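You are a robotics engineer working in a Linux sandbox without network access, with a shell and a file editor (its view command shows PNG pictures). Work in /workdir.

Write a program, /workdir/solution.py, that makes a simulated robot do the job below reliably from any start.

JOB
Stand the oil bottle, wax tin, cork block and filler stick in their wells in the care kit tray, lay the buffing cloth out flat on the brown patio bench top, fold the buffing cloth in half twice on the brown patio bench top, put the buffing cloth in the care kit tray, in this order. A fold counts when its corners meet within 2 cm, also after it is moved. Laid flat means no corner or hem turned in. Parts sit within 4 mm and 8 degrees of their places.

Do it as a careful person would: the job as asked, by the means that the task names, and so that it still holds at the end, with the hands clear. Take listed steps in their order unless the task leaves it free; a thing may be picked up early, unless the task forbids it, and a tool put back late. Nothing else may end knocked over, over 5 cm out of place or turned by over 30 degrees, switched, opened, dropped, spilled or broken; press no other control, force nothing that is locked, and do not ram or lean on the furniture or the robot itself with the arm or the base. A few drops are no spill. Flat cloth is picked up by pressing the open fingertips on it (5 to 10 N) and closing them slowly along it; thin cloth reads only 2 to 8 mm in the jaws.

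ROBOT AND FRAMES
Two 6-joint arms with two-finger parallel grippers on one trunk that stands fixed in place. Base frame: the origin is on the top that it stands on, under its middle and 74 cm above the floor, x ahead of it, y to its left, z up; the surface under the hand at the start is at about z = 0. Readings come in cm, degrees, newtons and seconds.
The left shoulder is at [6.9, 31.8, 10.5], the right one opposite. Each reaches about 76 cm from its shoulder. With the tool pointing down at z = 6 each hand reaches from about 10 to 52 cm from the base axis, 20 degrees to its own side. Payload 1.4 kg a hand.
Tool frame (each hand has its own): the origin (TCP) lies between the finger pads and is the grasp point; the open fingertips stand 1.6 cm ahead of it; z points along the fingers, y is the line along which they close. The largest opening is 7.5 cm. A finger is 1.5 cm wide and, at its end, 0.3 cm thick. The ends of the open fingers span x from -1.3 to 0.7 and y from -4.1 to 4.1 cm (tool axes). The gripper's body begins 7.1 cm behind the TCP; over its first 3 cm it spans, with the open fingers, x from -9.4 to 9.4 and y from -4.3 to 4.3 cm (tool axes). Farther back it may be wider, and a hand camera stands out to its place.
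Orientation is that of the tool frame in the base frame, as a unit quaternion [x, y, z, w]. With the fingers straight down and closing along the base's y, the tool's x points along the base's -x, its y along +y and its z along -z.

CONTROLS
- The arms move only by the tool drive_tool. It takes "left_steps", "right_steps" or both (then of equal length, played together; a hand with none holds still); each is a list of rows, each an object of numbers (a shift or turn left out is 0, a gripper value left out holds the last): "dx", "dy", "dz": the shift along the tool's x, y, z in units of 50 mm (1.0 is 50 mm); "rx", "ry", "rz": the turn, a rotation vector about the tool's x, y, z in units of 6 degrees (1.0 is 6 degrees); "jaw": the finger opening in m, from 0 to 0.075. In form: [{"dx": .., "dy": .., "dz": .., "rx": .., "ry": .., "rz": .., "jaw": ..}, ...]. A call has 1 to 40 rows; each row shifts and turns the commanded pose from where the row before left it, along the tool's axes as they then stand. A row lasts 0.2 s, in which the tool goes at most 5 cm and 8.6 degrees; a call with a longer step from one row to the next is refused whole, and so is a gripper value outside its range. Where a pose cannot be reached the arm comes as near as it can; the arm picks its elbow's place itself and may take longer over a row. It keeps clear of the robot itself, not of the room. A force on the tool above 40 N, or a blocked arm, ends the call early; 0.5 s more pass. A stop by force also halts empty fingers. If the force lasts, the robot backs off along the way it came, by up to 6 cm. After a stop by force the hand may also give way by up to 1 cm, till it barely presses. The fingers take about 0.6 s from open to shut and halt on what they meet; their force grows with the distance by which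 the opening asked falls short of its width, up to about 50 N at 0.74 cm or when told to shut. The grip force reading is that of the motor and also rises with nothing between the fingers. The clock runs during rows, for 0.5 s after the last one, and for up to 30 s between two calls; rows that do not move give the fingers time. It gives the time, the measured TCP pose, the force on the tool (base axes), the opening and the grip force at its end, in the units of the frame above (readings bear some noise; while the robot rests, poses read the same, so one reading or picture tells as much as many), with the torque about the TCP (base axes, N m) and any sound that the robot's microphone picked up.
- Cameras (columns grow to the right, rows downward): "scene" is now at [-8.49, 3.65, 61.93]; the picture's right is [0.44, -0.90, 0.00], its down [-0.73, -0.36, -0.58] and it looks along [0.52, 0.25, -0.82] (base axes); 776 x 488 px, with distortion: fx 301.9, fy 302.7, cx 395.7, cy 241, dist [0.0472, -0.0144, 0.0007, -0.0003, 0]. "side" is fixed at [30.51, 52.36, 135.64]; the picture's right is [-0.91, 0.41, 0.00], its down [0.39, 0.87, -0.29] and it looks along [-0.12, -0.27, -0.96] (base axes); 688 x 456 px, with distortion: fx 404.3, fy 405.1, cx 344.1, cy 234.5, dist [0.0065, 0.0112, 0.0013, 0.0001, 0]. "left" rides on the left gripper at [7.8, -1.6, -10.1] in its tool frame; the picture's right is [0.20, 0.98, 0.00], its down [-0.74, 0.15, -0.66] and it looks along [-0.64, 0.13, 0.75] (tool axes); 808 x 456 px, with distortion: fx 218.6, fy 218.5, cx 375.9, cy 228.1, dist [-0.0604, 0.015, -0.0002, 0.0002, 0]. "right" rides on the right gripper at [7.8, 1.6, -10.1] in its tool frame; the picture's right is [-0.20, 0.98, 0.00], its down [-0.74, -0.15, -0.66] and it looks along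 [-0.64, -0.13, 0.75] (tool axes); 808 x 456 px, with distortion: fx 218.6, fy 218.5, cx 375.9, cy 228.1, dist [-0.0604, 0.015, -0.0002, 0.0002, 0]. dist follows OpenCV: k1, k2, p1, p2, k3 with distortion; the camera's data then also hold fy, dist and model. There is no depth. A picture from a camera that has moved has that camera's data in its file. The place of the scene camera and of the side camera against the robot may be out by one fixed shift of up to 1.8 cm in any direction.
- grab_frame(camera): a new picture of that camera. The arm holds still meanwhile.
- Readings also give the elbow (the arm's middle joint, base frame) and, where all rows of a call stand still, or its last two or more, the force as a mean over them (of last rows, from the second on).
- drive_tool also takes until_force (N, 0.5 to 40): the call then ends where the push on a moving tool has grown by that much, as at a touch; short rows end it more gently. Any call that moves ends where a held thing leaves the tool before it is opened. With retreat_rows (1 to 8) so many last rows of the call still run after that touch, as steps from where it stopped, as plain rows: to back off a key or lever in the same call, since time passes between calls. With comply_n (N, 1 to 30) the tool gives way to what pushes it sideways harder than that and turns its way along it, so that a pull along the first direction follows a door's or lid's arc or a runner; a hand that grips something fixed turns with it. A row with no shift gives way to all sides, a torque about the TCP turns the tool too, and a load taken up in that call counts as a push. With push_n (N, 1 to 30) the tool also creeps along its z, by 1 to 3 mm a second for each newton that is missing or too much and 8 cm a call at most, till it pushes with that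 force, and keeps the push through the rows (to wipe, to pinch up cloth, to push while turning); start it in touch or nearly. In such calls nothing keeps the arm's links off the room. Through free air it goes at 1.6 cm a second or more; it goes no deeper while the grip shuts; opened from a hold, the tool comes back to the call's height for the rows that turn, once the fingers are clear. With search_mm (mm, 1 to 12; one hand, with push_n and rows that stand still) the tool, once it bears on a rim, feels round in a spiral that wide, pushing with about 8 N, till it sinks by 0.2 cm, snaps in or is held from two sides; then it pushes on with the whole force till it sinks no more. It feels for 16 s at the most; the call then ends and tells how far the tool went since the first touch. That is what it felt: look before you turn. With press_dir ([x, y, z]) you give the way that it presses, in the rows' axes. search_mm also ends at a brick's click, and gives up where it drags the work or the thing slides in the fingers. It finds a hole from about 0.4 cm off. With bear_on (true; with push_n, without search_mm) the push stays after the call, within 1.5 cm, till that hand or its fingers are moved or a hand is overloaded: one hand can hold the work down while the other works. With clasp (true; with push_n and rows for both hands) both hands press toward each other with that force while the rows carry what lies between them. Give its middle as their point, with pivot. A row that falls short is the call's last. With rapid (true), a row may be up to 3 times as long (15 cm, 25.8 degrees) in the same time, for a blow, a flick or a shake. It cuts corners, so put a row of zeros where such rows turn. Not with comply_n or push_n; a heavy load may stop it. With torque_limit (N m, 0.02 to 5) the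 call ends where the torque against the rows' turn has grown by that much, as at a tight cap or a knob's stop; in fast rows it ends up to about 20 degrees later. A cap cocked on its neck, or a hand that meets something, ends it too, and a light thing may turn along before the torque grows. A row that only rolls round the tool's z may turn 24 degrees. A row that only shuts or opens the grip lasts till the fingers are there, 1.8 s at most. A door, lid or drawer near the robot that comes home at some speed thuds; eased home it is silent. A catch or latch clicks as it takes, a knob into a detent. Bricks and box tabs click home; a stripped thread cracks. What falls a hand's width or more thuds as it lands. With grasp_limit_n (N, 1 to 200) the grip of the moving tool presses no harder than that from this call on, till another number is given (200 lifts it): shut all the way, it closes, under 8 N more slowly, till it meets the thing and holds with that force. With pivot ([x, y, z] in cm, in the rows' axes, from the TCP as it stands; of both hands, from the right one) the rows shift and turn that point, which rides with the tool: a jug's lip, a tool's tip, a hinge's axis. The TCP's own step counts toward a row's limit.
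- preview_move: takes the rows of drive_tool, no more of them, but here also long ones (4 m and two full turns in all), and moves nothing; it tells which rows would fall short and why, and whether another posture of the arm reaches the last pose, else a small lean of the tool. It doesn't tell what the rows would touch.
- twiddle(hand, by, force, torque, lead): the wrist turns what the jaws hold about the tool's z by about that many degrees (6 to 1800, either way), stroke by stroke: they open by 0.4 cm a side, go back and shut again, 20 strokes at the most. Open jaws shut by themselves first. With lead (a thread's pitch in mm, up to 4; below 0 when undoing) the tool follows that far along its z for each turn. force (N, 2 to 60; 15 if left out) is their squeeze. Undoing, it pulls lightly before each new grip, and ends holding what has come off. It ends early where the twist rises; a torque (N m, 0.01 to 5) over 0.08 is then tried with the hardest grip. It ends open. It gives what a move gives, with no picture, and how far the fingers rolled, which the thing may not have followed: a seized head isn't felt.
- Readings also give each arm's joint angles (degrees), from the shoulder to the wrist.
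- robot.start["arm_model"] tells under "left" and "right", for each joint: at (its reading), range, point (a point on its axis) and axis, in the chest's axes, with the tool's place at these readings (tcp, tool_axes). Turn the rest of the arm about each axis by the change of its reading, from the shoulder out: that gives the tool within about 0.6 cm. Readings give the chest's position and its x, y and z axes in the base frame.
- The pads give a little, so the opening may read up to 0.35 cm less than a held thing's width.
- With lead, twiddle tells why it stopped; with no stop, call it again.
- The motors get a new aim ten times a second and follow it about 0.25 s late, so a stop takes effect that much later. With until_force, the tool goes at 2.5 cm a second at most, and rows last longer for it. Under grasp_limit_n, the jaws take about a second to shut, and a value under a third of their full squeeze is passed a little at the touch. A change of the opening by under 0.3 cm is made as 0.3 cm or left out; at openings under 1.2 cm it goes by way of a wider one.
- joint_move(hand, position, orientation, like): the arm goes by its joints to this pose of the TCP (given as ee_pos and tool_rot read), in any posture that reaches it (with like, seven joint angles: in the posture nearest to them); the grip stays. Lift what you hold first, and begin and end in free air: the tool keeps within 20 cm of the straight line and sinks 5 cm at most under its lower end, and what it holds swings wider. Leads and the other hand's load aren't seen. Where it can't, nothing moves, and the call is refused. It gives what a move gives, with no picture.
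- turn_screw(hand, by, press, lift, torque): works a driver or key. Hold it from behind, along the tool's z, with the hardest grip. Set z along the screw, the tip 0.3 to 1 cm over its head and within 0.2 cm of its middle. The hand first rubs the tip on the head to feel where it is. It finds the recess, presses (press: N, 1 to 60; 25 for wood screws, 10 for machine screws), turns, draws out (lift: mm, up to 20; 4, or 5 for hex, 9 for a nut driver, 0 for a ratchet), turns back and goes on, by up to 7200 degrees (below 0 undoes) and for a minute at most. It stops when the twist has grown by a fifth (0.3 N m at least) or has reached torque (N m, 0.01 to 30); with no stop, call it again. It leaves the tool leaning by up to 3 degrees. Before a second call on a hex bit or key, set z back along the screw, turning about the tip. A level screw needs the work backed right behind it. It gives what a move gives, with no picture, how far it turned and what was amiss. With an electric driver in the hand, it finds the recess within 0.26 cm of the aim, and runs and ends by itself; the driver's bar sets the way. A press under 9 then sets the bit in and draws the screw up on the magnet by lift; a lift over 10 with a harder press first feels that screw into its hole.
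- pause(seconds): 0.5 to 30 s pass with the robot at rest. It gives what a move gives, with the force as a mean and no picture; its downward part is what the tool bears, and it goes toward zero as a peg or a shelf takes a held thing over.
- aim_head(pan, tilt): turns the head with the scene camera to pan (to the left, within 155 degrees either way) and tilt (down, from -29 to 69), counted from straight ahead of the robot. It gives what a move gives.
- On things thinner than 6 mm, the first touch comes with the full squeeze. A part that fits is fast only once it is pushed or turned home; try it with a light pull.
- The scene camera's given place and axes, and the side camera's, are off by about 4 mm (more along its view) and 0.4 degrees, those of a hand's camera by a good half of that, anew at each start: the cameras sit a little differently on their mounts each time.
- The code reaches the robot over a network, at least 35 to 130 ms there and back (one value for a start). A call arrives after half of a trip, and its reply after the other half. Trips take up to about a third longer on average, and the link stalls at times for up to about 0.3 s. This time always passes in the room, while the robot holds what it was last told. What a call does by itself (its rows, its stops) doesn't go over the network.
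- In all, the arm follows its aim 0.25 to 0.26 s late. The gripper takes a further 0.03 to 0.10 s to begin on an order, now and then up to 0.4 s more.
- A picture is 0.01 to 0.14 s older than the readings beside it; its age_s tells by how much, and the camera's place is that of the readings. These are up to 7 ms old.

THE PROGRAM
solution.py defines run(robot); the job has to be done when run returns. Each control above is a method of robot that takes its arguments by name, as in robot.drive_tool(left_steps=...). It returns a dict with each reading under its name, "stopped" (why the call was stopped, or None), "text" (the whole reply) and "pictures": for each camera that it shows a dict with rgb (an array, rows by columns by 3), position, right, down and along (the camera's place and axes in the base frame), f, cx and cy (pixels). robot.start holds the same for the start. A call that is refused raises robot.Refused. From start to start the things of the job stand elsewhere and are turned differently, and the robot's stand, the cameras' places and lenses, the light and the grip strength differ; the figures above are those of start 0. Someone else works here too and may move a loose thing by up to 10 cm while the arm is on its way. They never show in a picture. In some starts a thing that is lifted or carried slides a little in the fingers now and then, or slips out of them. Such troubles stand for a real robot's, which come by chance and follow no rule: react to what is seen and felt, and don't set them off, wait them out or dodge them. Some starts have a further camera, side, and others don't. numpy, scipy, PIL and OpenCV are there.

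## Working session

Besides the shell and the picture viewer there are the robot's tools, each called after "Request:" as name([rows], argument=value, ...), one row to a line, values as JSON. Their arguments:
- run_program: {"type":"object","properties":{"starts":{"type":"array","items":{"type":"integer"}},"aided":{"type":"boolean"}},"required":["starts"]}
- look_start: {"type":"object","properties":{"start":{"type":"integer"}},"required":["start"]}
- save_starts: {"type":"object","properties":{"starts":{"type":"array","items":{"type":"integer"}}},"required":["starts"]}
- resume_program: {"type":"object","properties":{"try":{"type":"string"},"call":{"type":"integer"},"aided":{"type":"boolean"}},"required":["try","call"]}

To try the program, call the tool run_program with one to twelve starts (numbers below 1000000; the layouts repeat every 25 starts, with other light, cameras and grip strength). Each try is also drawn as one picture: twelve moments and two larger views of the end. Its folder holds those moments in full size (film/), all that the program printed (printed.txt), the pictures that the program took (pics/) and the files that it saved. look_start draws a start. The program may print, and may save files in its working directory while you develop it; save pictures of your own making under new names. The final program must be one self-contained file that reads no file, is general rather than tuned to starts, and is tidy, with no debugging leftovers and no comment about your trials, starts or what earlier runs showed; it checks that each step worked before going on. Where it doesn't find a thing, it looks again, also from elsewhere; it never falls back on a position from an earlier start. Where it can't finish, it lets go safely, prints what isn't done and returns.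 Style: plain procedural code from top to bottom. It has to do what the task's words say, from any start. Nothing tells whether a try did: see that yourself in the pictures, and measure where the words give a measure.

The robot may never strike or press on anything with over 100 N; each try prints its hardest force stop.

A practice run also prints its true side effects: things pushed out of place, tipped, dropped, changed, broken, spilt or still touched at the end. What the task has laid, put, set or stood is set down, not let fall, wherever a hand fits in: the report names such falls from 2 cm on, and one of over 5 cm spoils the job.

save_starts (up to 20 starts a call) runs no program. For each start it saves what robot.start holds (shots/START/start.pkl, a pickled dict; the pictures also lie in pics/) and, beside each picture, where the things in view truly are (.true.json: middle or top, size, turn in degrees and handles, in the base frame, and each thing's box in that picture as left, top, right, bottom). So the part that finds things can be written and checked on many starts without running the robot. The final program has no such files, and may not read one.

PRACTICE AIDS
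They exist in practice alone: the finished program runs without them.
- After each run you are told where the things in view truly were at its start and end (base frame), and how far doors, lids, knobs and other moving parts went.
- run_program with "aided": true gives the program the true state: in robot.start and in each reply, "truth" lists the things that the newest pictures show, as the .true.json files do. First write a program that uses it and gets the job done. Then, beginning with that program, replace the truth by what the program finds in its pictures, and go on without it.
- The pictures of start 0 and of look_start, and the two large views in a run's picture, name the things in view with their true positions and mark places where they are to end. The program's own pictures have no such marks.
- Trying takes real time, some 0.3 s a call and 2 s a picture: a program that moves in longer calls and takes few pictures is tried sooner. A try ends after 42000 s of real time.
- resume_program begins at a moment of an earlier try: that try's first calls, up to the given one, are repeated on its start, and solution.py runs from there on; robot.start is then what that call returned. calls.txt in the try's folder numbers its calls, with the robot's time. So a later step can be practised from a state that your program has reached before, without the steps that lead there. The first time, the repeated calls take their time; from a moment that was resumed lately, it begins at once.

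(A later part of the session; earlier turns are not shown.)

```bash
cd /workdir; cat dev/src/00_head.py dev/src/10_geometry.py dev/src/40_motion.py
```

```text
"""Stock the care kit tray: stand four parts in their wells, then flatten, fold and stow the cloth.

Lengths are in cm and angles in degrees, in the robot's base frame unless said otherwise.
"""
import itertools
import math
from types import SimpleNamespace

import cv2
import numpy as np
from scipy.optimize import least_squares
from scipy.spatial.transform import Rotation

HANDS = ("left", "right")
UP = np.array([0.0, 0.0, 1.0])
DOWN = np.diag([-1.0, 1.0, -1.0])

# The arms: pan, shoulder, elbow, wrist pitch, wrist side and roll.
ARM_BASE = {"left": np.array([6.0, 30.0, 10.5]), "right": np.array([6.0, -30.0, 10.5])}
SHOULDER_OUT, UPPER_ARM, WRIST_LINK = 2.0, 26.4, 7.4
FOREARM = np.array([24.5, 0.0, 6.0])
TOOL_OFFSET = np.array([4.4, 0.0, 16.63])
FINGERTIP = np.array([0.1, 0.0, 1.6])
JOINT_LOW = np.array([-148.0, -88.0, -68.0, -178.0, -88.0, -118.0])
JOINT_HIGH = np.array([148.0, 118.0, 85.0, -2.0, 88.0, 118.0])
FRICTION_LAG = np.array([0.37, 1.12, 0.86, 0.78, 0.7, 0.74])
STIFFNESS = np.array([80.0, 80.0, 80.0, 10.0, 10.0, 10.0])
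# How far out an arm may be: its joints' zeros, its base's place, and its camera's place and aim.
ERROR_SPREAD = np.array([1.5, 1.5, 2.0, 2.5, 2.5, 4.0] + [2.0] * 3 + [0.15] * 3 + [0.3] * 3)
# Tool poses from which a hand's camera sees the tray: offset from the tray, pitch, side tilt and roll.
CALIBRATION_VIEWS = {
    "left": (((0, 4, 20), 22, 0, 0), ((12, -4, 19), 27, 0, 0), ((8, 8, 19), 22, 0, -40),
             ((-2, -12, 20), 25, 0, 50), ((-6, 0, 18), 15, 20, 0)),
    "right": (((0, -14, 22), 35, 0, 0), ((-10, -14, 20), 22, 0, 0), ((-12, -8, 22), 30, 0, -40),
              ((6, -20, 20), 27, 0, 50), ((6, -24, 24), 35, 30, 40)),
}

# The tray, in its own frame: the origin is under its middle, x points to the rack with the wells.
TRAY_HALF, TRAY_HEIGHT, TRAY_FLOOR, RACK_TOP = (16.5, 12.8), 3.6, 0.6, 2.3
BAY_CENTRE, BAY_HALF = np.array([-3.93, 0.0]), (11.94, 12.17)
RACK_CENTRE, RACK_HALF = np.array([12.2, 0.0]), (3.67, 12.17)
TRAY_WALLS = (((-16.19, 0), (0.31, 12.8)), ((8.27, 0), (0.26, 12.8)), ((16.19, 0), (0.31, 12.8)),
              ((0, -12.49), (16.5, 0.31)), ((0, 12.49), (16.5, 0.31)))

# Colours against the bench's, as logarithms (brightness when lit from above, red over green, green over blue),
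# and how loosely they hold: steel mirrors what is round it.
AMBER, BROWN, BLACK = (-0.1, 0.2, 0.3, 1), (-0.1, 0.02, 0.13, 1), (-0.35, -0.25, -0.25, 1)
STEEL, YELLOW, CORK = (0.15, -0.22, -0.12, 2.2), (0.31, -0.07, 0.7, 1), (0.25, -0.03, 0.11, 1)
GREY, GREEN, ORANGE = (0.5, -0.19, -0.17, 1), (0.1, -0.3, -0.16, 1), (0.24, 0.02, 0.16, 1)
SHADE = np.array([-0.75, 0.07, 0.06])
# The parts in the order of the job. A size is a radius or two half sides; grip is how far above the foot
# the fingers end; sure is the score from which a sighting counts.
# A profile runs from the foot to the top's middle: share of the size, height, colour from there on.
PARTS = (
    SimpleNamespace(name="oil bottle", size=(1.95,), height=10.4, grip=4.0, sure=0.95, well=(2.08,), seat=np.array([12.28, -8.85]),
                    profile=((1, 0, BROWN), (1, 7.25, AMBER), (0.59, 8.55, BLACK), (0.59, 10.4, BLACK), (0, 10.4, None))),
    SimpleNamespace(name="wax tin", size=(2.7,), height=3.8, grip=2.05, sure=1.0, well=(2.83,), seat=np.array([12.28, -2.23]),
                    profile=((1, 0, STEEL), (1, 3.8, None), (0.91, 3.8, YELLOW), (0, 3.8, None))),
    SimpleNamespace(name="cork block", size=(2.8, 1.8), height=3.8, grip=2.05, sure=1.25, well=(2.95, 1.95), seat=np.array([12.28, 5.02]),
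                    profile=((1, 0, CORK), (1, 3.8, CORK), (0, 3.8, None))),
    SimpleNamespace(name="filler stick", size=(0.9,), height=6.8, grip=4.3, sure=1.05, well=(1.03,), seat=np.array([12.28, 9.84]),
                    profile=((1, 0, GREY), (1, 2.0, GREEN), (1, 4.35, ORANGE), (1, 6.8, ORANGE), (0, 6.8, None))),
)
GRIP_FORCE, GRIP_SLACK, RELEASE_SLACK = 40.0, 2.4, 1.0
CLOTH_SIDE, PINCH_OPENING = 35.0, 4.0
# --------------------------------------------------------------------------- geometry


def rot(vector):
    """Rotation matrix of a rotation vector in degrees."""
    return cv2.Rodrigues(np.radians(np.asarray(vector, float)))[0]


def rotvec(matrix):
    """Rotation vector, in degrees, of a rotation matrix."""
    return np.degrees(cv2.Rodrigues(np.ascontiguousarray(matrix, float))[0].ravel())


def rot_x(angle):
    c, s = math.cos(math.radians(angle)), math.sin(math.radians(angle))
    return np.array([[1, 0, 0], [0, c, -s], [0, s, c]])


def rot_y(angle):
    c, s = math.cos(math.radians(angle)), math.sin(math.radians(angle))
    return np.array([[c, 0, s], [0, 1, 0], [-s, 0, c]])


def rot_z(angle):
    c, s = math.cos(math.radians(angle)), math.sin(math.radians(angle))
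    return np.array([[c, -s, 0], [s, c, 0], [0, 0, 1]])


def attitude(yaw, pitch=0.0):
    """Tool axes with level jaws, the fingers tipped from straight down towards the heading yaw."""
    return rot_z(yaw) @ rot_y(-pitch) @ DOWN


def norm(vector):
    return float(np.linalg.norm(vector))


def unit(vector):
    return np.asarray(vector, float) / max(norm(vector), 1e-9)


def heading(vector):
    return math.degrees(math.atan2(vector[1], vector[0]))


def direction(angle):
    return np.array([math.cos(math.radians(angle)), math.sin(math.radians(angle))])


def wrap(angle, period=360.0):
    return (angle + period / 2) % period - period / 2


def at_height(point, z):
    return np.array([point[0], point[1], z], float)


def compose(a, b):
    """Poses are pairs of position and axes; this is pose b, given in frame a, in a's parent frame."""
    return a[0] + a[1] @ b[0], a[1] @ b[1]


def invert(pose):
    return -pose[1].T @ pose[0], pose[1].T


def nudge(pose, change):
    """The pose shifted by change[:3] and turned by change[3:], both in the parent's axes."""
    return pose[0] + change[:3], rot(change[3:6]) @ pose[1]


def blend(a, b, share):
    return a[0] + (b[0] - a[0]) * share, a[1] @ rot(rotvec(a[1].T @ b[1]) * share)


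def place_points(pose, points):
    return np.asarray(points) @ pose[1].T + pose[0]


def grid_points(xs, ys, cell, z=0.0):
    """A level grid of points; x grows with the rows and y with the columns."""
    x, y = np.mgrid[xs[0]:xs[1] + cell / 2:cell, ys[0]:ys[1] + cell / 2:cell]
    return np.stack([x, y, np.full(x.shape, float(z))], -1)


# --------------------------------------------------------------------------- arm model


def tip_pose(point, axes):
    """The tool's pose with the fingertips at a point."""
    return np.asarray(point, float) - axes @ FINGERTIP, axes


def tip_of(pose):
    return pose[0] + pose[1] @ FINGERTIP


def chain(hand, q):
    """Elbow, wrist and tool pose for the joint angles (all zero: upper arm upright, tool down)."""
    axes = rot_z(q[0])
    point = ARM_BASE[hand] + axes[:, 0] * SHOULDER_OUT
    axes = axes @ rot_y(q[1])
    elbow = point + axes[:, 2] * UPPER_ARM
    axes = axes @ rot_y(q[2])
    wrist = elbow + axes @ FOREARM
    axes = axes @ rot_y(q[3])
    point = wrist - axes[:, 2] * WRIST_LINK
    axes = axes @ rot_x(q[4]) @ rot_z(q[5]) @ DOWN
    return elbow, wrist, (point + axes @ TOOL_OFFSET, axes)


def forward(hand, q):
    return chain(hand, q)[2]


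def inverse(hand, pose):
    """Joint angles for a tool pose, or None beyond the arm's length."""
    point = pose[0] - pose[1] @ TOOL_OFFSET - ARM_BASE[hand]
    pan = heading(point)
    m = rot_z(-pan) @ pose[1] @ DOWN
    pitch = math.atan2(m[0, 2], m[2, 2])
    out = math.hypot(point[0], point[1]) - SHOULDER_OUT + WRIST_LINK * math.sin(pitch)
    up = point[2] + WRIST_LINK * math.cos(pitch)
    fore = math.hypot(FOREARM[0], FOREARM[2])
    cosine = (out ** 2 + up ** 2 - UPPER_ARM ** 2 - fore ** 2) / (2 * UPPER_ARM * fore)
    if abs(cosine) > 1:
        return None
    bend = math.acos(cosine)
    shoulder = math.atan2(out, up) - math.atan2(fore * math.sin(bend), UPPER_ARM + fore * cosine)
    elbow = bend - math.atan2(FOREARM[0], FOREARM[2])
    side, roll = -math.asin(max(-1.0, min(1.0, m[1, 2]))), math.atan2(m[1, 0], m[1, 1])
    return np.r_[pan, np.degrees([shoulder, elbow, pitch - shoulder - elbow, side, roll])]


def true_pose(job, hand, q, errors=None):
    """Where the tool really is at these joint readings, by the calibration."""
    errors = job.errors[hand] if errors is None else errors
    position, axes = forward(hand, q + errors[:6])
    return position + errors[6:9], axes


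def camera_pose(job, hand, q, errors=None):
    errors = job.errors[hand] if errors is None else errors
    return compose(true_pose(job, hand, q, errors), nudge(job.mount[hand], errors[9:15]))


def joints_for(job, hand, pose, margin=2.5):
    """The joint readings at which the tool really has this pose, or None if it can't get there."""
    q = inverse(hand, (pose[0] - job.errors[hand][6:9], pose[1]))
    if q is None:
        return None
    q = q - job.errors[hand][:6]
    return q if np.all(q > JOINT_LOW + margin) and np.all(q < JOINT_HIGH - margin) else None


# --------------------------------------------------------------------------- cameras


def given_pose(picture):
    u, _, v = np.linalg.svd(np.array([picture["right"], picture["down"], picture["along"]]).T)
    return np.array(picture["position"], float), u @ v


def make_view(picture):
    """A picture with its lens and its camera's pose."""
    return SimpleNamespace(
        rgb=np.ascontiguousarray(picture["rgb"]), pose=given_pose(picture), given=given_pose(picture),
        focal=np.array([picture["f"], picture.get("fy", picture["f"])]),
        centre=np.array([picture["cx"], picture["cy"]]),
        dist=np.array(picture.get("dist", np.zeros(5)), float), hidden=np.zeros(picture["rgb"].shape[:2], bool))


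def project(view, points, pose=None):
    """Pixel positions of points; those behind the camera land far outside the picture."""
    position, axes = pose or view.pose
    local = (np.asarray(points, float) - position) @ axes
    depth = np.maximum(local[..., 2], 1e-3)
    x, y = local[..., 0] / depth, local[..., 1] / depth
    k1, k2, p1, p2, k3 = view.dist
    r2 = np.minimum(x * x + y * y, 4 if k2 < 0 else 9)
    gain = 1 + r2 * (k1 + r2 * (k2 + r2 * k3))
    u = x * gain + 2 * p1 * x * y + p2 * (r2 + 2 * x * x)
    v = y * gain + 2 * p2 * x * y + p1 * (r2 + 2 * y * y)
    return np.stack([u, v], -1) * view.focal + view.centre


def rays(view, pixels):
    pixels = np.asarray(pixels, float)
    matrix = np.array([[view.focal[0], 0, view.centre[0]], [0, view.focal[1], view.centre[1]], [0, 0, 1]])
    flat = cv2.undistortPointsIter(pixels.reshape(-1, 1, 2), matrix, view.dist, None, None, (3, 30, 1e-5))
    return np.concatenate([flat.reshape(pixels.shape), np.ones(pixels.shape[:-1] + (1,))], -1) @ view.pose[1].T


def on_plane(view, pixels, z):
    """The points at height z that the pixels show."""
    ray = rays(view, pixels)
    return view.pose[0] + ray * ((z - view.pose[0][2]) / np.minimum(ray[..., 2], -1e-3))[..., None]


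def sample(image, pixels, outside=0.0):
    """Interpolated values of a float image at an array of pixel positions."""
    pixels = np.asarray(pixels, np.float32)
    count = pixels.size // 2
    flat = np.zeros((count // 1024 + 1, 1024, 2), np.float32)
    flat.reshape(-1, 2)[:count] = np.clip(pixels.reshape(-1, 2), -1e4, 1e4)
    values = cv2.remap(image, flat, None, cv2.INTER_LINEAR, borderValue=(outside,) * 3)
    return values.reshape(-1, *image.shape[2:])[:count].reshape(pixels.shape[:-1] + image.shape[2:])


def visible(view, pixels):
    """Which pixels lie in the picture and aren't behind the robot's own hand."""
    return sample(view.hidden.astype(np.float32), pixels, 1.0) < 0.01


def smooth(view, sigma):
    return cv2.GaussianBlur(view.rgb.astype(np.float32), (0, 0), sigma)


def find_edges(view, image, points, tangents, normals, signs, reach):
    """Search across each model edge for the step in the image that it should make.

    The image rises along the normal where the sign is 1 and falls where it is -1; with several
    channels, the strongest step of any kind counts. Gives the indices of the edges that were found,
    their pixels and the unit normals in the picture.
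    """
    pixels = project(view, points)
    along = project(view, points + 0.02 * tangents) - pixels
    across = np.c_[-along[:, 1], along[:, 0]] / (np.linalg.norm(along, axis=1)[:, None] + 1e-12)
    across *= np.sign(((project(view, points + 0.02 * normals) - pixels) * across).sum(1))[:, None]
    usable = np.flatnonzero((signs != 0) & visible(view, pixels + 3 * across) & visible(view, pixels - 3 * across))
    offsets = np.arange(-reach - 0.5, reach + 0.51, 0.25)
    profile = sample(image, pixels[usable, None] + offsets[:, None] * across[usable, None])
    slope = profile[:, 4:] - profile[:, :-4]
    slope = np.linalg.norm(slope, axis=2) if slope.ndim == 3 else slope * signs[usable, None]
    offsets = offsets[2:-2]
    best = np.argmax(slope * np.exp(-0.5 * (offsets / reach) ** 2), axis=1)
    inner, row = np.clip(best, 1, len(offsets) - 2), np.arange(len(usable))
    before, peak, after = slope[row, inner - 1], slope[row, inner], slope[row, inner + 1]
    shift = offsets[inner] + 0.25 * np.clip((before - after) / (2 * (before - 2 * peak + after) - 1e-6), -1, 1)
    good = (best == inner) & (peak > 2)
    found = usable[good]
    return found, pixels[found] + shift[good, None] * across[found], across[found]
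# --------------------------------------------------------------------------- moving


class Trouble(Exception):
    """A step didn't go as planned; its text says how."""


def read_pose(reading, hand):
    return np.array(reading[hand + "_ee_pos"], float), Rotation.from_quat(reading[hand + "_tool_rot"]).as_matrix()


def note(job, reading):
    """Keep the readings of a reply."""
    job.reading = reading
    for hand, side in zip(HANDS, (-1, 1)):
        j = reading[hand + "_joint angles"]
        job.q[hand] = np.array([side * j[0], j[1], j[3] - 90, j[4] - 90, -side * (j[5] - 90), -side * j[6]])


def tool(job, hand):
    return true_pose(job, hand, job.q[hand])


def width(job, hand):
    return job.reading[hand + "_width"]


def reachable(job, hand, pose):
    return joints_for(job, hand, pose) is not None


def row_between(a, b):
    shift, turn = a[1].T @ (b[0] - a[0]) / 5, rotvec(a[1].T @ b[1]) / 6
    return dict(zip(("dx", "dy", "dz", "rx", "ry", "rz"), np.r_[shift, turn].tolist()))


def steps_between(a, b, step, turn):
    return max(norm(b[0] - a[0]) / step, norm(rotvec(a[1].T @ b[1])) / turn)


def drive(job, rows, **options):
    """Play rows; a call that ends early leaves the arms commanded to where they are."""
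    note(job, job.robot.drive_tool(**{hand + "_steps": steps for hand, steps in rows.items()}, **options))
    if job.reading["stopped"]:
        job.command.update({hand: read_pose(job.reading, hand) for hand in rows})
        raise Trouble(job.reading["stopped"])


def send(job, commands, jaws=None, **options):
    """Play equally long lists of commanded poses, splitting the steps that are too long for a row.

    jaws gives a hand's opening, or a list of openings for its steps.
    """
    rows = {hand: [] for hand in commands}
    openings = {hand: np.atleast_1d(opening) for hand, opening in (jaws or {}).items()}
    for k, poses in enumerate(zip(*commands.values())):
        pieces = 1 + int(max(steps_between(job.command[hand], pose, 4.8, 8.3) for hand, pose in zip(commands, poses)))
        for hand, pose in zip(commands, poses):
            between = [blend(job.command[hand], pose, piece / pieces) for piece in range(pieces + 1)]
            rows[hand] += [row_between(a, b) for a, b in zip(between, between[1:])]
            job.command[hand] = pose
            if k < len(openings.get(hand, ())):
                rows[hand][-pieces]["jaw"] = min(float(openings[hand][k]), 7.5) / 100
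    for first in range(0, len(next(iter(rows.values()))), 40):
        drive(job, {hand: rows[hand][first:first + 40] for hand in rows}, **options)


def give(hand, q, force):
    """How far the soft joints give way when the fingertips bear down with a force."""
    tips = [tip_of(forward(hand, q + 0.1 * step))[2] for step in np.r_[np.zeros((1, 6)), np.eye(6)]]
    return np.degrees(force * np.degrees((np.array(tips[1:]) - tips[0]) / 0.1) / 100 / STIFFNESS)


def follow(job, paths, jaws=None, forces=None, **options):
    """Take the joints through equally long paths, each command leading by the joint's friction.

    forces tells for each step how hard the fingertips are to bear down.
    """
    commands = {}
    for hand, path in paths.items():
        previous, commanded = job.q[hand], inverse(hand, job.command[hand])
        lead = 0 if commanded is None else np.clip(commanded - previous, -FRICTION_LAG, FRICTION_LAG)
        commands[hand] = []
        for k, q in enumerate(path):
            aim = q - give(hand, q, forces[k]) if forces else q
            moves = np.abs(aim - previous) > 0.04
            lead, previous = np.where(moves, np.sign(aim - previous) * FRICTION_LAG, lead), np.where(moves, aim, previous)
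            commands[hand].append(forward(hand, aim + lead))
    send(job, commands, jaws, **options)


def learn_drift(job, hand, q, share=0.25):
    """After a free move to these joint angles, correct what the arm is believed to be commanded to."""
    wanted, reached = forward(hand, q), forward(hand, job.q[hand])
    miss = np.r_[reached[0] - wanted[0], rotvec(reached[1] @ wanted[1].T)]
    job.command[hand] = nudge(job.command[hand], miss * max(share, 0.8 * (norm(miss[:3]) > 0.6)))
    return norm(miss[:3])


def eased(length):
    """Shares of a way of so many full steps, with shorter steps at both ends."""
    speeds = np.r_[0.35, 0.7, np.ones(max(0, math.ceil(length - 1.8))), 0.6, 0.3] if length > 1 else np.ones(2)
    return np.cumsum(speeds) / speeds.sum()


def must_reach(job, hand, pose):
    q = joints_for(job, hand, pose, -8)
    if q is None:
        raise Trouble(f"the {hand} hand can't reach {pose[0].round(1)}")
    return np.clip(q, JOINT_LOW, JOINT_HIGH)


def glide(job, routes, step=2.5, jaws=None):
    """Move the hands in straight lines through their routes' poses, in step with each other."""
    routes = {hand: [tool(job, hand), *route] for hand, route in routes.items()}
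    legs = np.max([[steps_between(a, b, step, 6) + 1e-6 for a, b in zip(route, route[1:])] for route in routes.values()], axis=0)
    marks = np.interp(eased(legs.sum()) * legs.sum(), np.r_[0, np.cumsum(legs)], np.arange(len(legs) + 1))
    places = [(min(int(mark), len(legs) - 1), mark) for mark in marks]
    follow(job, {hand: [must_reach(job, hand, blend(route[leg], route[leg + 1], mark - leg)) for leg, mark in places]
                 for hand, route in routes.items()}, jaws)


def joint_paths(job, routes, step=3.5):
    """Paths that turn each joint evenly from one pose of a route to the next, in step with each other."""
    stops = {hand: np.array([job.q[hand], *(must_reach(job, hand, pose) for pose in route)]) for hand, route in routes.items()}
    legs = 1e-6
    for hand, qs in stops.items():
        poses = [[forward(hand, q) for q in np.linspace(a, b, 5)] for a, b in zip(qs, qs[1:])]
        legs = np.maximum(legs, [4 * max(steps_between(a, b, step, 7) for a, b in zip(leg, leg[1:])) for leg in poses])
    marks = eased(legs.sum()) * legs.sum()
    return {hand: np.array([np.interp(marks, np.r_[0, np.cumsum(legs)], joint) for joint in qs.T]).T
            for hand, qs in stops.items()}


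def raised(job, hand, pose, height):
    """The pose lifted straight up till the fingertips are at least at that height."""
    tip = tip_of(pose)
    return pose if tip[2] >= height else nearest_pose(job, hand, at_height(tip, height), pose[1], joints_for(job, hand, pose))


def spare_room(job, hand, path, opening):
    """By how much a path clears everything beyond the berth that is wanted; that is less near its two ends."""
    poses = [true_pose(job, hand, q) for q in (job.q[hand], *path)]
    tips, room = np.array([tip_of(pose) for pose in poses]), clearance(job, hand, poses, opening)
    spare = []
    for values, wanted in ((room, 2.5), (tips[:, 2], 6.0)):
        allowed = [values[end] - 0.3 + 0.4 * np.linalg.norm(tips[:, :2] - tips[end, :2], axis=1) for end in (0, -1)]
        spare.append((values - np.minimum(wanted, np.min(allowed, axis=0))).min())
    return min(spare)


def travel(job, goals, jaws=None):
    """Take the hands to their goals through free air, going as high as it takes to clear everything."""
    options = []
    for height in (0, 8, 10.5, 13, 16, 20, 25, 30):
        paths = joint_paths(job, {hand: [raised(job, hand, pose, height * share) for pose, share in (
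            (tool(job, hand), 0.5), (tool(job, hand), 1), (goal, 1), (goal, 0.5), (goal, 0))] for hand, goal in goals.items()})
        options.append((min(spare_room(job, hand, path, max(width(job, hand), (jaws or {}).get(hand, 0)))
                            for hand, path in paths.items()), paths))
        if options[-1][0] >= 0:
            break
    spare, paths = max(options, key=lambda option: option[0])
    if spare < -1.2:
        raise Trouble("there is no free way for the hand")
    follow(job, paths, jaws)
    for hand, path in paths.items():
        if learn_drift(job, hand, path[-1]) > 3.5:
            raise Trouble(f"the {hand} hand didn't get to its place")


def carry(job, routes, axes=None, step=2.5):
    """Move the fingertips in straight lines through points, the tools keeping as near as they can to these axes."""
    poses = {hand: [] for hand in routes}
    for hand, route in routes.items():
        start, q = tool(job, hand), job.q[hand]
        points = np.array([tip_of(start), *route], float)
        for along in np.arange(1, 3 * len(route) + 1) / 3:
            tip = np.array([np.interp(along, np.arange(len(points)), values) for values in points.T])
            wanted = blend(start, (start[0], axes[hand]), min(1.0, along / min(2, len(route))))[1] if axes else start[1]
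            poses[hand].append(nearest_pose(job, hand, tip, wanted, q))
            q = must_reach(job, hand, poses[hand][-1])
    follow(job, joint_paths(job, poses, step))


def set_jaws(job, openings, **options):
    """Open or shut the fingers of still hands through these lists of openings."""
    drive(job, {hand: [{"jaw": min(opening, 7.5) / 100} for opening in steps] for hand, steps in openings.items()}, **options)


def bearing(hand, point):
    return heading(point[:2] - ARM_BASE[hand][:2])


def within_reach(job, hand, pose, margin=4.0):
    """The pose, with the tool tipped outward by as little as it takes for the arm to get there."""
    axis = -rot_z(bearing(hand, pose[0]))[:, 1]
    for tip in np.arange(0, 100, 1.5):
        tipped = pose[0], rot(axis * tip) @ pose[1]
        if joints_for(job, hand, tipped, margin) is not None:
            return tipped
    raise Trouble(f"the {hand} hand can't reach {pose[0].round(1)}")


def nearest_pose(job, hand, tip, axes, q=None):
    """The pose with the fingertips at a point whose axes come as near to these as the arm allows."""
    if joints_for(job, hand, tip_pose(tip, axes), 7) is not None:
        return tip_pose(tip, axes)
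    low, high = JOINT_LOW + 7, JOINT_HIGH - 7
    q = np.array([bearing(hand, tip), 20, -10, -60, 0, 0]) if q is None else np.clip(q, low + 0.1, high - 0.1)

    def misfit(q):
        pose = true_pose(job, hand, q)
        out = (pose[0] - pose[1] @ TOOL_OFFSET - ARM_BASE[hand])[:2] @ direction(q[0])
        return np.r_[(tip_of(pose) - tip) * 60, rotvec(pose[1] @ axes.T), 30 * max(0, 5 - out)]

    pose = true_pose(job, hand, least_squares(misfit, q, bounds=(low, high), max_nfev=40, ftol=1e-4).x)
    if norm(tip_of(pose) - tip) > 0.5:
        raise Trouble(f"the {hand} hand can't reach {np.round(tip, 1)}")
    return pose


def easy_pose(job, hand, point, roll=0.0, pitch=0.0):
    """The tool at a point, tipped outward by that pitch or as much more as it takes to get there."""
    point = np.asarray(point, float)
    return within_reach(job, hand, (point, rot_z(bearing(hand, point)) @ rot_y(-pitch) @ rot_z(roll) @ DOWN))


def rest_pose(job, hand, angle=None):
    """Raised and turned outward, clear of the work and of the scene camera's view of it."""
    angle = (55 if hand == "left" else -70) if angle is None else angle
    return easy_pose(job, hand, at_height(ARM_BASE[hand][:2] + 30 * direction(angle), 24), pitch=30)


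def park(job, hands=HANDS):
    away = {hand: rest_pose(job, hand) for hand in hands if norm(rest_pose(job, hand)[0] - tool(job, hand)[0]) > 3}
    if away:
        travel(job, away)
```

```bash
cd /workdir; cat dev/src/70_cloth.py dev/src/72_pinch.py dev/src/74_flatten.py dev/src/76_fold.py
```

```text
# --------------------------------------------------------------------------- seeing the cloth


def yellowness(view):
    """Near 1 on the cloth, near 0 on wood and on white."""
    r, g, b = cv2.split(smooth(view, 0.7))
    return np.clip(((g - b) / (g + b + 12) - 0.2) / 0.24, 0, 1) * np.clip((g / (r + 3) - 0.56) / 0.08, 0, 1)


def cloth_shape(job, view, z=0.2, cell=0.2):
    """The largest yellow patch, the tin aside, mapped on the level z, or None. Its outline runs anticlockwise."""
    tin = PARTS[1]
    hide_part(view, tin, seat_pose(job, tin))
    ground = grid_points((-25, 75), (-75, 100), cell, z)
    mask = sample(yellowness(view) * ~view.hidden, project(view, ground)) > 0.5
    mask = cv2.morphologyEx(mask.astype(np.uint8), cv2.MORPH_OPEN, np.ones((3, 3)))
    mask = cv2.morphologyEx(mask, cv2.MORPH_CLOSE, np.ones((5, 5)))
    contour = max(cv2.findContours(mask, cv2.RETR_EXTERNAL, cv2.CHAIN_APPROX_NONE)[0], key=cv2.contourArea, default=None)
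    if contour is None or cv2.contourArea(contour) * cell ** 2 < 40:
        return None
    mask = cv2.drawContours(np.zeros_like(mask), [contour], 0, 1, -1)
    points = ground[mask > 0][:, :2]
    return SimpleNamespace(outline=ground[contour[:, 0, 1], contour[:, 0, 0], :2], points=points, middle=points.mean(0),
                           cover=len(points) * (cell / CLOTH_SIDE) ** 2, cell=cell, origin=ground[0, 0, :2], level=z,
                           depth=cv2.distanceTransform(mask, cv2.DIST_L2, 5) * cell)


def depth_in(shape, points):
    """How far points lie inside the shape's outline."""
    return sample(shape.depth, ((points - shape.origin) / shape.cell)[..., ::-1])


def see_cloth(job):
    """Get the arms out of the way and look for the cloth: on the bench first, then to the sides."""
    park(job)
    shape = cloth_shape(job, look_towards(job, (36, -18)))
    if shape and shape.middle[1] < 25:
        return shape
    travel(job, {"left": rest_pose(job, "left", 0)})
    for place in ((10, 60), (30, 40), (30, -45)):
        shape = cloth_shape(job, look_towards(job, place))
        if shape:
            return shape
    raise Trouble("the cloth isn't in sight")


def aiming_error(job, hand, shape):
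    """How far the fingertips truly are from where they are reckoned, by the cloth's outline in the hand's picture."""
    view, tip = look(job, hand), tip_of(tool(job, hand))
    ground = grid_points((-7, 7), (-7, 7), 0.25, shape.level).reshape(-1, 3) + at_height(tip, 0)
    ground = ground[visible(view, project(view, ground))]
    yellow = sample(yellowness(view), project(view, ground)) > 0.5
    shifts = grid_points((-1.6, 1.6), (-1.6, 1.6), 0.1).reshape(-1, 3)
    wrong = ((depth_in(shape, ground[:, :2] + shifts[:, None, :2]) > shape.cell / 2) != yellow).sum(1) * 0.25 ** 2
    best = np.argmin(wrong + (shifts ** 2).sum(1))
    job.trace("aim", hand, shifts[best, :2], round(wrong[best], 1), round(wrong[len(shifts) // 2], 1))
    return shifts[best] if wrong[best] < 8 else np.zeros(3)


def sharp_corners(outline, most=125):
    """Indices of the points where an outline turns a corner of at most so many degrees."""
    ahead, behind = np.roll(outline, -18, 0) - outline, np.roll(outline, 18, 0) - outline
    angles = np.degrees(np.arctan2(ahead[:, 0] * behind[:, 1] - ahead[:, 1] * behind[:, 0], (ahead * behind).sum(1))) % 360
    angles += np.arange(len(angles)) * 1e-6
    least = np.min([np.roll(angles, shift) for shift in range(-15, 16)], axis=0)
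    return np.flatnonzero((angles == least) & (angles < most))


def stretches(outline, corners, first, way):
    """Stretches of an outline from one of its corners, one way round: where each ends, how far it bows, and if at a corner."""
    order = (first + way * np.arange(len(outline) // 2)) % len(outline)
    points = outline[order] - outline[first]
    lengths = np.linalg.norm(points, axis=1) + 1e-9
    bows = np.tril(np.abs(points[:, None, 0] * points[:, 1] - points[:, None, 1] * points[:, 0]) / lengths[:, None]).max(1)
    ends = {*np.flatnonzero(np.isin(order, corners)), *(np.argmax(lengths > length) for length in (21, 24.5, 28, 31.5))}
    return [(outline[order[end]], bows[end], order[end] in corners) for end in ends if 19 < lengths[end] < CLOTH_SIDE + 3]


def four_sides(shape):
    """The quadrilateral that fits a shape: its corners, anticlockwise from the far left, the sides that follow them,
    and how much cloth is missing at each corner."""
    centre, size, angle = cv2.minAreaRect(shape.outline.astype(np.float32))
    corners = cv2.boxPoints((centre, size, angle)).astype(float)
    turn = wrap(angle, 90)
    corners = corners[np.argsort([(heading(corner - centre) - turn) % 360 for corner in corners])]
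    for band in (4.0, 2.0, 1.2):
        lines = []
        for a, b in zip(corners, np.roll(corners, -1, 0)):
            along, out = (shape.outline - a) @ unit(b - a) / norm(b - a), (shape.outline - a) @ direction(heading(b - a) - 90)
            points = shape.outline[(np.abs(along - 0.5) < 0.42) & (np.abs(out) < band)]
            dx, dy, x, y = cv2.fitLine(np.r_[points, [a, b]].astype(np.float32), cv2.DIST_L1, 0, 0.01, 0.01).ravel()
            lines.append((-dy, dx, dy * x - dx * y))
        crossings = np.cross(np.roll(lines, 1, 0), lines)
        corners = crossings[:, :2] / crossings[:, 2:]
    gaps = np.linalg.norm(shape.points - corners[:, None], axis=-1).min(1)
    return SimpleNamespace(corners=corners, sides=np.linalg.norm(np.roll(corners, -1, 0) - corners, axis=1), gaps=gaps)
# --------------------------------------------------------------------------- pinching the cloth


def pinch_pose(job, hand, point, yaw, room=1.2):
    """The most upright clear pose with level fingertips on a point and the tool turned to a heading, or None."""
    level = float(ground_level(job, at_height(point, 0)))
    for pitch in sorted(range(-36, 41, 4), key=lambda pitch: abs(pitch - 1)):
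        poses = [tip_pose(at_height(point, level + z), attitude(yaw, pitch)) for z in (0, 4)]
        if all(joints_for(job, hand, pose, 6) is not None for pose in poses) and clearance(job, hand, poses, 5).min() > room:
            return poses[0]
    return None


def pinch_near(job, hand, shape, target, yaw, margin, skews):
    """The cost and pose of the best pinch near a point of the outline, with both fingertips well on the cloth.

    skews gives the cost of each turn of the tool away from the heading yaw.
    """
    points = shape.points[np.linalg.norm(shape.points - target, axis=1) < 8]
    options = []
    for skew, cost in skews.items():
        across = direction(yaw + skew + 90) * PINCH_OPENING / 2
        fits = np.min([depth_in(shape, points + side * across) for side in (-1, 0, 1)], axis=0) > margin
        if fits.any():
            point = points[np.argmin(np.linalg.norm(points - target, axis=1) + 100 * ~fits)]
            pose = pinch_pose(job, hand, point, yaw + skew)
            if pose:
                options.append((cost + norm(point - target) + 5 * (1 + pose[1][2, 2]), pose))
    return min(options, key=lambda option: option[0], default=(math.inf, None))


def yaw_of(pose):
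    return wrap(heading(pose[1][:, 1]) - 90)


def press(job, spots, force, heights=(3, 2, 1.2, 0.6, 0.2)):
    """Bring the fingertips down at these poses and bear down."""
    follow(job, {hand: [must_reach(job, hand, above(pose, z)) for z in (*heights, 0.1, 0.1, 0.1)]
                 for hand, pose in spots.items()}, forces=[0] * len(heights) + [force / 2, force, force])


def pinch(job, spots, force=7.0):
    """Press the open fingertips on the cloth at these poses and close them along it."""
    press(job, spots, force)
    for _ in range(4):
        try:
            return set_jaws(job, {hand: [*np.linspace(width(job, hand), 1.3, 5)[1:], 0]
                                  if width(job, hand) > 1.7 else [0] * 5 for hand in spots}, grasp_limit_n=200)
        except Trouble:
            press(job, spots, force, ())


def holds_cloth(job, hand):
    return 0.1 < width(job, hand) < 3


def let_go(job, hands, opening=PINCH_OPENING, rise=6.0):
    """Open the fingers and lift them off the cloth."""
    set_jaws(job, {hand: [opening] for hand in hands})
    carry(job, {hand: [tip_of(tool(job, hand)) + rise * UP] for hand in hands}, step=2)


def stroke(job, spots, shifts, jaws=None):
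    """Press the fingertips lightly on the cloth at these poses and slide them along the bench."""
    follow(job, {hand: [must_reach(job, hand, nearest_pose(job, hand, tip_of(pose) + at_height(share * shifts[hand], 0.1), pose[1],
                                                           job.q[hand])) for share in np.linspace(0.2, 1, 5)]
                 for hand, pose in spots.items()}, jaws, [3.0] * 5)
    carry(job, {hand: [tip_of(tool(job, hand)) + 6 * UP] for hand in spots}, step=2)


def take(job, shape, spots, aim=True):
    """Pinch the cloth at these poses; a hand that comes up empty tries again a little further in."""
    travel(job, {hand: above(pose, 4) for hand, pose in spots.items()}, dict.fromkeys(spots, PINCH_OPENING))
    if aim:
        note(job, job.robot.pause(seconds=0.5))
        spots = {hand: (pose[0] - aiming_error(job, hand, shape), pose[1]) for hand, pose in spots.items()}
    for attempt in range(1, 4):
        pinch(job, spots)
        spots = {hand: (pose[0] + at_height(0.6 * unit(shape.middle - tip_of(pose)[:2]), 0), pose[1])
                 for hand, pose in spots.items() if not holds_cloth(job, hand)}
        if not spots:
            return
        carry(job, {hand: [tip_of(pose) + 4 * UP] for hand, pose in spots.items()})
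        set_jaws(job, {hand: [PINCH_OPENING + 0.5 * attempt] for hand in spots})
    raise Trouble("the fingers don't get hold of the cloth")


def landing_pose(job, hand, point, yaw):
    """A clear pose with level fingertips on a point, turned from this heading by as little as the arm needs."""
    for turn in sorted(range(-112, 113, 8), key=abs):
        pose = pinch_pose(job, hand, point, yaw + turn, 1.5)
        if pose:
            return pose
    raise Trouble(f"the {hand} hand can't get down at {np.round(point, 1)}")


def swing_start(landing, way, height):
    """Where the fingertips wait before they lay the cloth along a way, which ends at the landing pose."""
    return tip_of(landing) + at_height(11 * unit(way) - way, height)


def swing_down(job, landings, way, height):
    """Swing the hanging cloth back, so that its lower edge lands trailing, and draw it down along the bench."""
    shares, levels = np.array([(0, 0.11, 0.4, 0.69, 0.89, 0.99, 1), (0.92, 0.83, 0.68, 0.5, 0.28, 0.09, 0)])
    curve = np.c_[np.outer(shares - 1, way), np.maximum(levels * height, 1.5)]
    lengths = np.r_[0, np.cumsum(np.linalg.norm(np.diff(curve, axis=0), axis=1))]
    marks = np.r_[np.arange(0, lengths[-1] - 4, 3.9), lengths[-1] - np.array([3.5, 1.6, 0.5, 0])]
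    offsets = [at_height(ahead * unit(way) - way, height) for ahead in (6.8, 2.6)]
    offsets += list(np.array([np.interp(marks, lengths, values) for values in curve.T]).T)
    commands = {}
    for hand, landing in landings.items():
        start, q, commands[hand] = tool(job, hand), job.q[hand], []
        for offset, share in zip(offsets, np.clip((np.arange(len(offsets)) - 2) / (len(offsets) - 5), 0, 1)):
            q = must_reach(job, hand, nearest_pose(job, hand, tip_of(landing) + offset, blend(start, landing, share)[1], q))
            commands[hand].append(forward(hand, q))
    send(job, commands)


def put_cloth_down(job):
    """After a mishap, lower what the hands still hold onto the free part of the bench, and get them clear."""
    for hand in HANDS:
        tip = tip_of(tool(job, hand))
        if holds_cloth(job, hand) and tip[2] > 6:
            end = (36, left_lane(job) - 8) if hand == "left" else (36, -32)
            carry(job, {hand: [at_height(end, tip[2]), at_height(end, 4)]}, {hand: attitude(bearing(hand, np.array(end)), 20)})
        if tip_of(tool(job, hand))[2] < 8 or width(job, hand) < 3:
            let_go(job, [hand])
# --------------------------------------------------------------------------- laying the cloth out


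def left_lane(job):
    """The y along which the left hand works beside the tray."""
    return min(place_points(job.tray, box_corners((-16.5, 16.5), (-12.8, 12.8), (0,)))[:, 1].min() - 6, -3.0)


def hem_place(job, hand, outward, apart):
    """Where a hand ends up that lays the cloth outward, as far as the left arm reaches, or inward."""
    lane = left_lane(job)
    far = ARM_BASE["left"][0] + math.sqrt(56.5 ** 2 - min(45.0, ARM_BASE["left"][1] - lane) ** 2)
    return np.array([far - 31 * (not outward), lane - apart * (hand == "right")])


def round_base(hand, radius, angle, z):
    return at_height(ARM_BASE[hand][:2] + radius * direction(angle), z)


def draw_out(job, shape):
    """Lift the cloth by an outlying tip and draw it out along the bench; gives the way that its tail points."""
    options = []
    for tip, hand in itertools.product(shape.outline[sharp_corners(shape.outline, 150)], HANDS):
        yaw = bearing(hand, tip) + wrap(heading(tip - shape.middle) - bearing(hand, tip), 180)
        cost, pose = pinch_near(job, hand, shape, tip, yaw, 1.6, {skew: abs(skew) / 30 for skew in range(-75, 76, 25)})
        options.append((cost - norm(tip - shape.middle) + 4 * (hand == "left"), hand, pose))
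    _, hand, pose = min(options, key=lambda option: option[0], default=(0, None, None))
    if not pose:
        raise Trouble("the cloth is out of reach")
    take(job, shape, {hand: pose}, aim=False)
    head = np.array((18, -22) if hand == "left" else (25, -40))
    way, landing = head - hem_place(job, "left", True, 0) + (2, 1), landing_pose(job, hand, head, bearing(hand, head))
    start, finish = bearing(hand, pose[0]), swing_start(landing, way, 49)
    carry(job, {hand: [at_height(tip_of(pose), 20), round_base(hand, 29, start, 55)]}, {hand: attitude(start, 20)}, 3.5)
    arc = [easy_pose(job, hand, round_base(hand, 28, angle, 56), pitch=60) for angle in np.linspace(start, bearing(hand, finish), 4)[1:]]
    follow(job, joint_paths(job, {hand: arc}))
    carry(job, {hand: [finish]}, {hand: landing[1]})
    note(job, job.robot.pause(seconds=2))
    swing_down(job, {hand: landing}, way, 49)
    let_go(job, [hand])
    return -unit(way)


def skew_costs(job, hand, outward):
    """The drawback of each turn of the jaws against the hem: askew they hold badly, and one that the arm
    can't keep till the end twists the corner."""
    skews = np.arange(-105 if hand == "left" else -45, 106, 15)
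    kept = np.array([skew for skew in skews if pinch_pose(job, hand, hem_place(job, hand, outward, 31), skew, 1.5)] + [360])
    return {skew: 1.2 * abs(math.sin(math.radians(2 * skew))) + abs(skew) / 150 + np.abs(kept - skew).min() / 14 for skew in skews}


def plan_lay(job, shape, ends, skews):
    """How the left and the right hand take the cloth at two points of its outline and which way they lay it, or None."""
    yaw = wrap(heading(ends[0] - ends[1]) - 90)
    outward = (shape.middle - ends[0]) @ direction(yaw) < 0
    if abs(yaw) > 120:
        return None
    costs, poses = zip(*(pinch_near(job, hand, shape, end, yaw, 1.2, skews[hand, outward]) for hand, end in zip(HANDS, ends)))
    if not all(poses) or arm_gap(job, {hand: must_reach(job, hand, pose) for hand, pose in zip(HANDS, poses)}) < 2.5:
        return None
    return SimpleNamespace(cost=sum(costs) + (not outward), spots=dict(zip(HANDS, poses)), yaw=yaw, outward=outward, ends=ends)


def choose_hold(job, shape, trail):
    """The plan to lift the cloth by a corner that has trailed, and as much of a hem beside it as lies open; or None."""
    edge, holds, best = shape.outline, [], (-math.inf, None)
    corners = sharp_corners(edge, 135)
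    skews = {key: skew_costs(job, *key) for key in itertools.product(HANDS, (True, False))}
    for first, way in itertools.product(corners, (1, -1)):
        lag = (edge[corners] @ trail).max() - edge[first] @ trail
        for end, bow, at_corner in stretches(edge, corners, first, way):
            length = norm(end - edge[first])
            merit = min(length, CLOTH_SIDE) - 1.2 * max(0, lag - 2) - 2.5 * max(0, bow - 0.9 - 0.04 * length) + 5 * (at_corner and length > 31)
            holds += [(merit + 4 * (length < 31), (edge[first], end)), (merit, (end, edge[first]))]
    for merit, ends in sorted(holds, key=lambda hold: -hold[0]):
        plan = plan_lay(job, shape, ends, skews) if merit - 6 > max(best[0], -5) else None
        if plan and merit - plan.cost > best[0]:
            best = merit - plan.cost, plan
    job.trace("hold", round(best[0], 1))
    return best[1]


def hands_apart(job):
    return norm(tip_of(tool(job, "left")) - tip_of(tool(job, "right")))


def stretch(job):
    """Draw the right hand away till the taut cloth holds it back; gives the distance between the hands."""
    tip, apart = tip_of(tool(job, "right")), hands_apart(job)
    for extra in np.arange(1.5, 1.25 * CLOTH_SIDE - apart, 1.5):
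        carry(job, {"right": [tip - (0, extra, 0)]})
        if apart + extra - hands_apart(job) > 1.3:
            break
    return hands_apart(job)


def lay_out(job, shape, plan):
    """Lift the cloth with both hands, stretch it and draw it down on the bench; gives the way that its tail points."""
    def landings(apart):
        return {hand: landing_pose(job, hand, hem_place(job, hand, plan.outward, apart), yaw_of(plan.spots[hand]) - plan.yaw) for hand in HANDS}

    take(job, shape, plan.spots)
    way, height = np.array([28.0 if plan.outward else -28.0, 0]), CLOTH_SIDE + 1
    spots, routes = landings(max(hands_apart(job) - 1, 17)), {}
    carry(job, {hand: [at_height(tip_of(tool(job, hand)), 13)] for hand in HANDS})
    for hand in HANDS:
        first, last = tip_of(tool(job, hand)), swing_start(spots[hand], way, height)
        routes[hand] = [at_height((first + last) / 2, 27), last]
    carry(job, routes, {hand: spots[hand][1] for hand in HANDS})
    spots = landings(stretch(job) - 0.3)
    job.trace("apart", round(hands_apart(job), 1), [(round(wrap(yaw_of(plan.spots[h]) - plan.yaw)), round(yaw_of(spots[h]))) for h in HANDS])
    swing_down(job, spots, way, height)
    press(job, spots, 3.0, (0.8, 0.3))
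    # The inner fingers stay put while the outer ones spread the corners.
    spread = {hand: spots[hand][1][:2, 1] * np.clip(spots[hand][1][:2, 1] @ (2 * np.sign(way[0]), side), -2.4, 2.4)
              for hand, side in zip(HANDS, (1.2, -2.4))}
    stroke(job, spots, spread, dict.fromkeys(HANDS, np.linspace(1.3, PINCH_OPENING + 0.5, 5)))
    return -unit(way)


def flatten_step(job, shape, trail):
    plan = choose_hold(job, shape, trail) if shape.middle[1] < 25 else None
    if not plan:
        return draw_out(job, shape)
    job.trace("lay", np.array(plan.ends).round().tolist(), round(plan.yaw), plan.outward)
    return lay_out(job, shape, plan)
# --------------------------------------------------------------------------- folding and stowing the cloth


def reach_spot(job, hand, point, yaw):
    pose = pinch_pose(job, hand, point, yaw)
    if not pose:
        raise Trouble("the cloth is out of reach")
    return pose


def drape(job, landings, way, hang):
    """Lift what the hands hold till it hangs free, lay it along a way that ends at these poses, and let go."""
    routes = {}
    for hand, landing in landings.items():
        first, last = tip_of(tool(job, hand)), swing_start(landing, way, hang + 2)
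        routes[hand] = [at_height(first, 6), at_height(first, hang + 2), last]
    carry(job, routes, {hand: landing[1] for hand, landing in landings.items()}, 2)
    note(job, job.robot.pause(seconds=1))
    job.hook("hang")
    swing_down(job, landings, way, hang + 2)
    job.hook("laid")
    let_go(job, list(landings), 2.5)


def fold_once(job, shape):
    """Lift the flat cloth by the middles of its side hems, so that its halves hang together, and lay it down."""
    far_left, near_left, near_right, far_right = four_sides(shape).corners
    ends = (far_left + near_left) / 2, (far_right + near_right) / 2
    across = unit(ends[0] - ends[1])
    spots = {hand: reach_spot(job, hand, end - side * 1.6 * across, heading(across) - 90 - side * 90)
             for hand, end, side in zip(HANDS, ends, (1, -1))}
    take(job, shape, spots)
    landings = {hand: landing_pose(job, hand, np.array([25, left_lane(job) - aside]), yaw)
                for hand, aside, yaw in zip(HANDS, (0, hands_apart(job)), (-90, 90))}
    drape(job, landings, np.array([-20.0, 0]), 15.5)


def fold_again(job, shape):
    """Raise a ridge through both layers of the halved cloth, lift the cloth by it and lay it down sideways."""
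    far_left, near_left, near_right, far_right = four_sides(shape).corners
    fold, edge = (near_left + near_right) / 2, (far_left + far_right) / 2
    yaw = heading(near_left + far_left - near_right - far_right) - 90
    for point in (fold + 1.7 * direction(yaw), fold + 0.45 * (edge - fold)):
        spot = reach_spot(job, "right", point, yaw)
        travel(job, {"right": above(spot, 4)}, {"right": 6})
        pinch(job, {"right": spot})
        if norm(point - fold) < 3:
            carry(job, {"right": [at_height(point, 4), at_height(point, 1)]}, step=1.5)
            let_go(job, ["right"], 6, 5)
    drape(job, {"right": landing_pose(job, "right", np.array([33, -34]), 0)}, np.array([0, -20.0]), 15.5)


def stow(job, shape):
    """Lift the folded cloth by the middle of its last fold and lay it in the tray's bay."""
    far_left, near_left, near_right, far_right = four_sides(shape).corners
    yaw = heading(far_right - near_right)
    spot = reach_spot(job, "right", (near_right + far_right) / 2 + 1.7 * direction(yaw + 90), yaw + 90)
    travel(job, {"right": above(spot, 4)}, {"right": 5})
    pinch(job, {"right": spot})
    end = place_points(job.tray, at_height(BAY_CENTRE + (0, -7), 0))[:2]
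    drape(job, {"right": landing_pose(job, "right", end, 90)}, np.array([0, -16.0]), 17.5)
```

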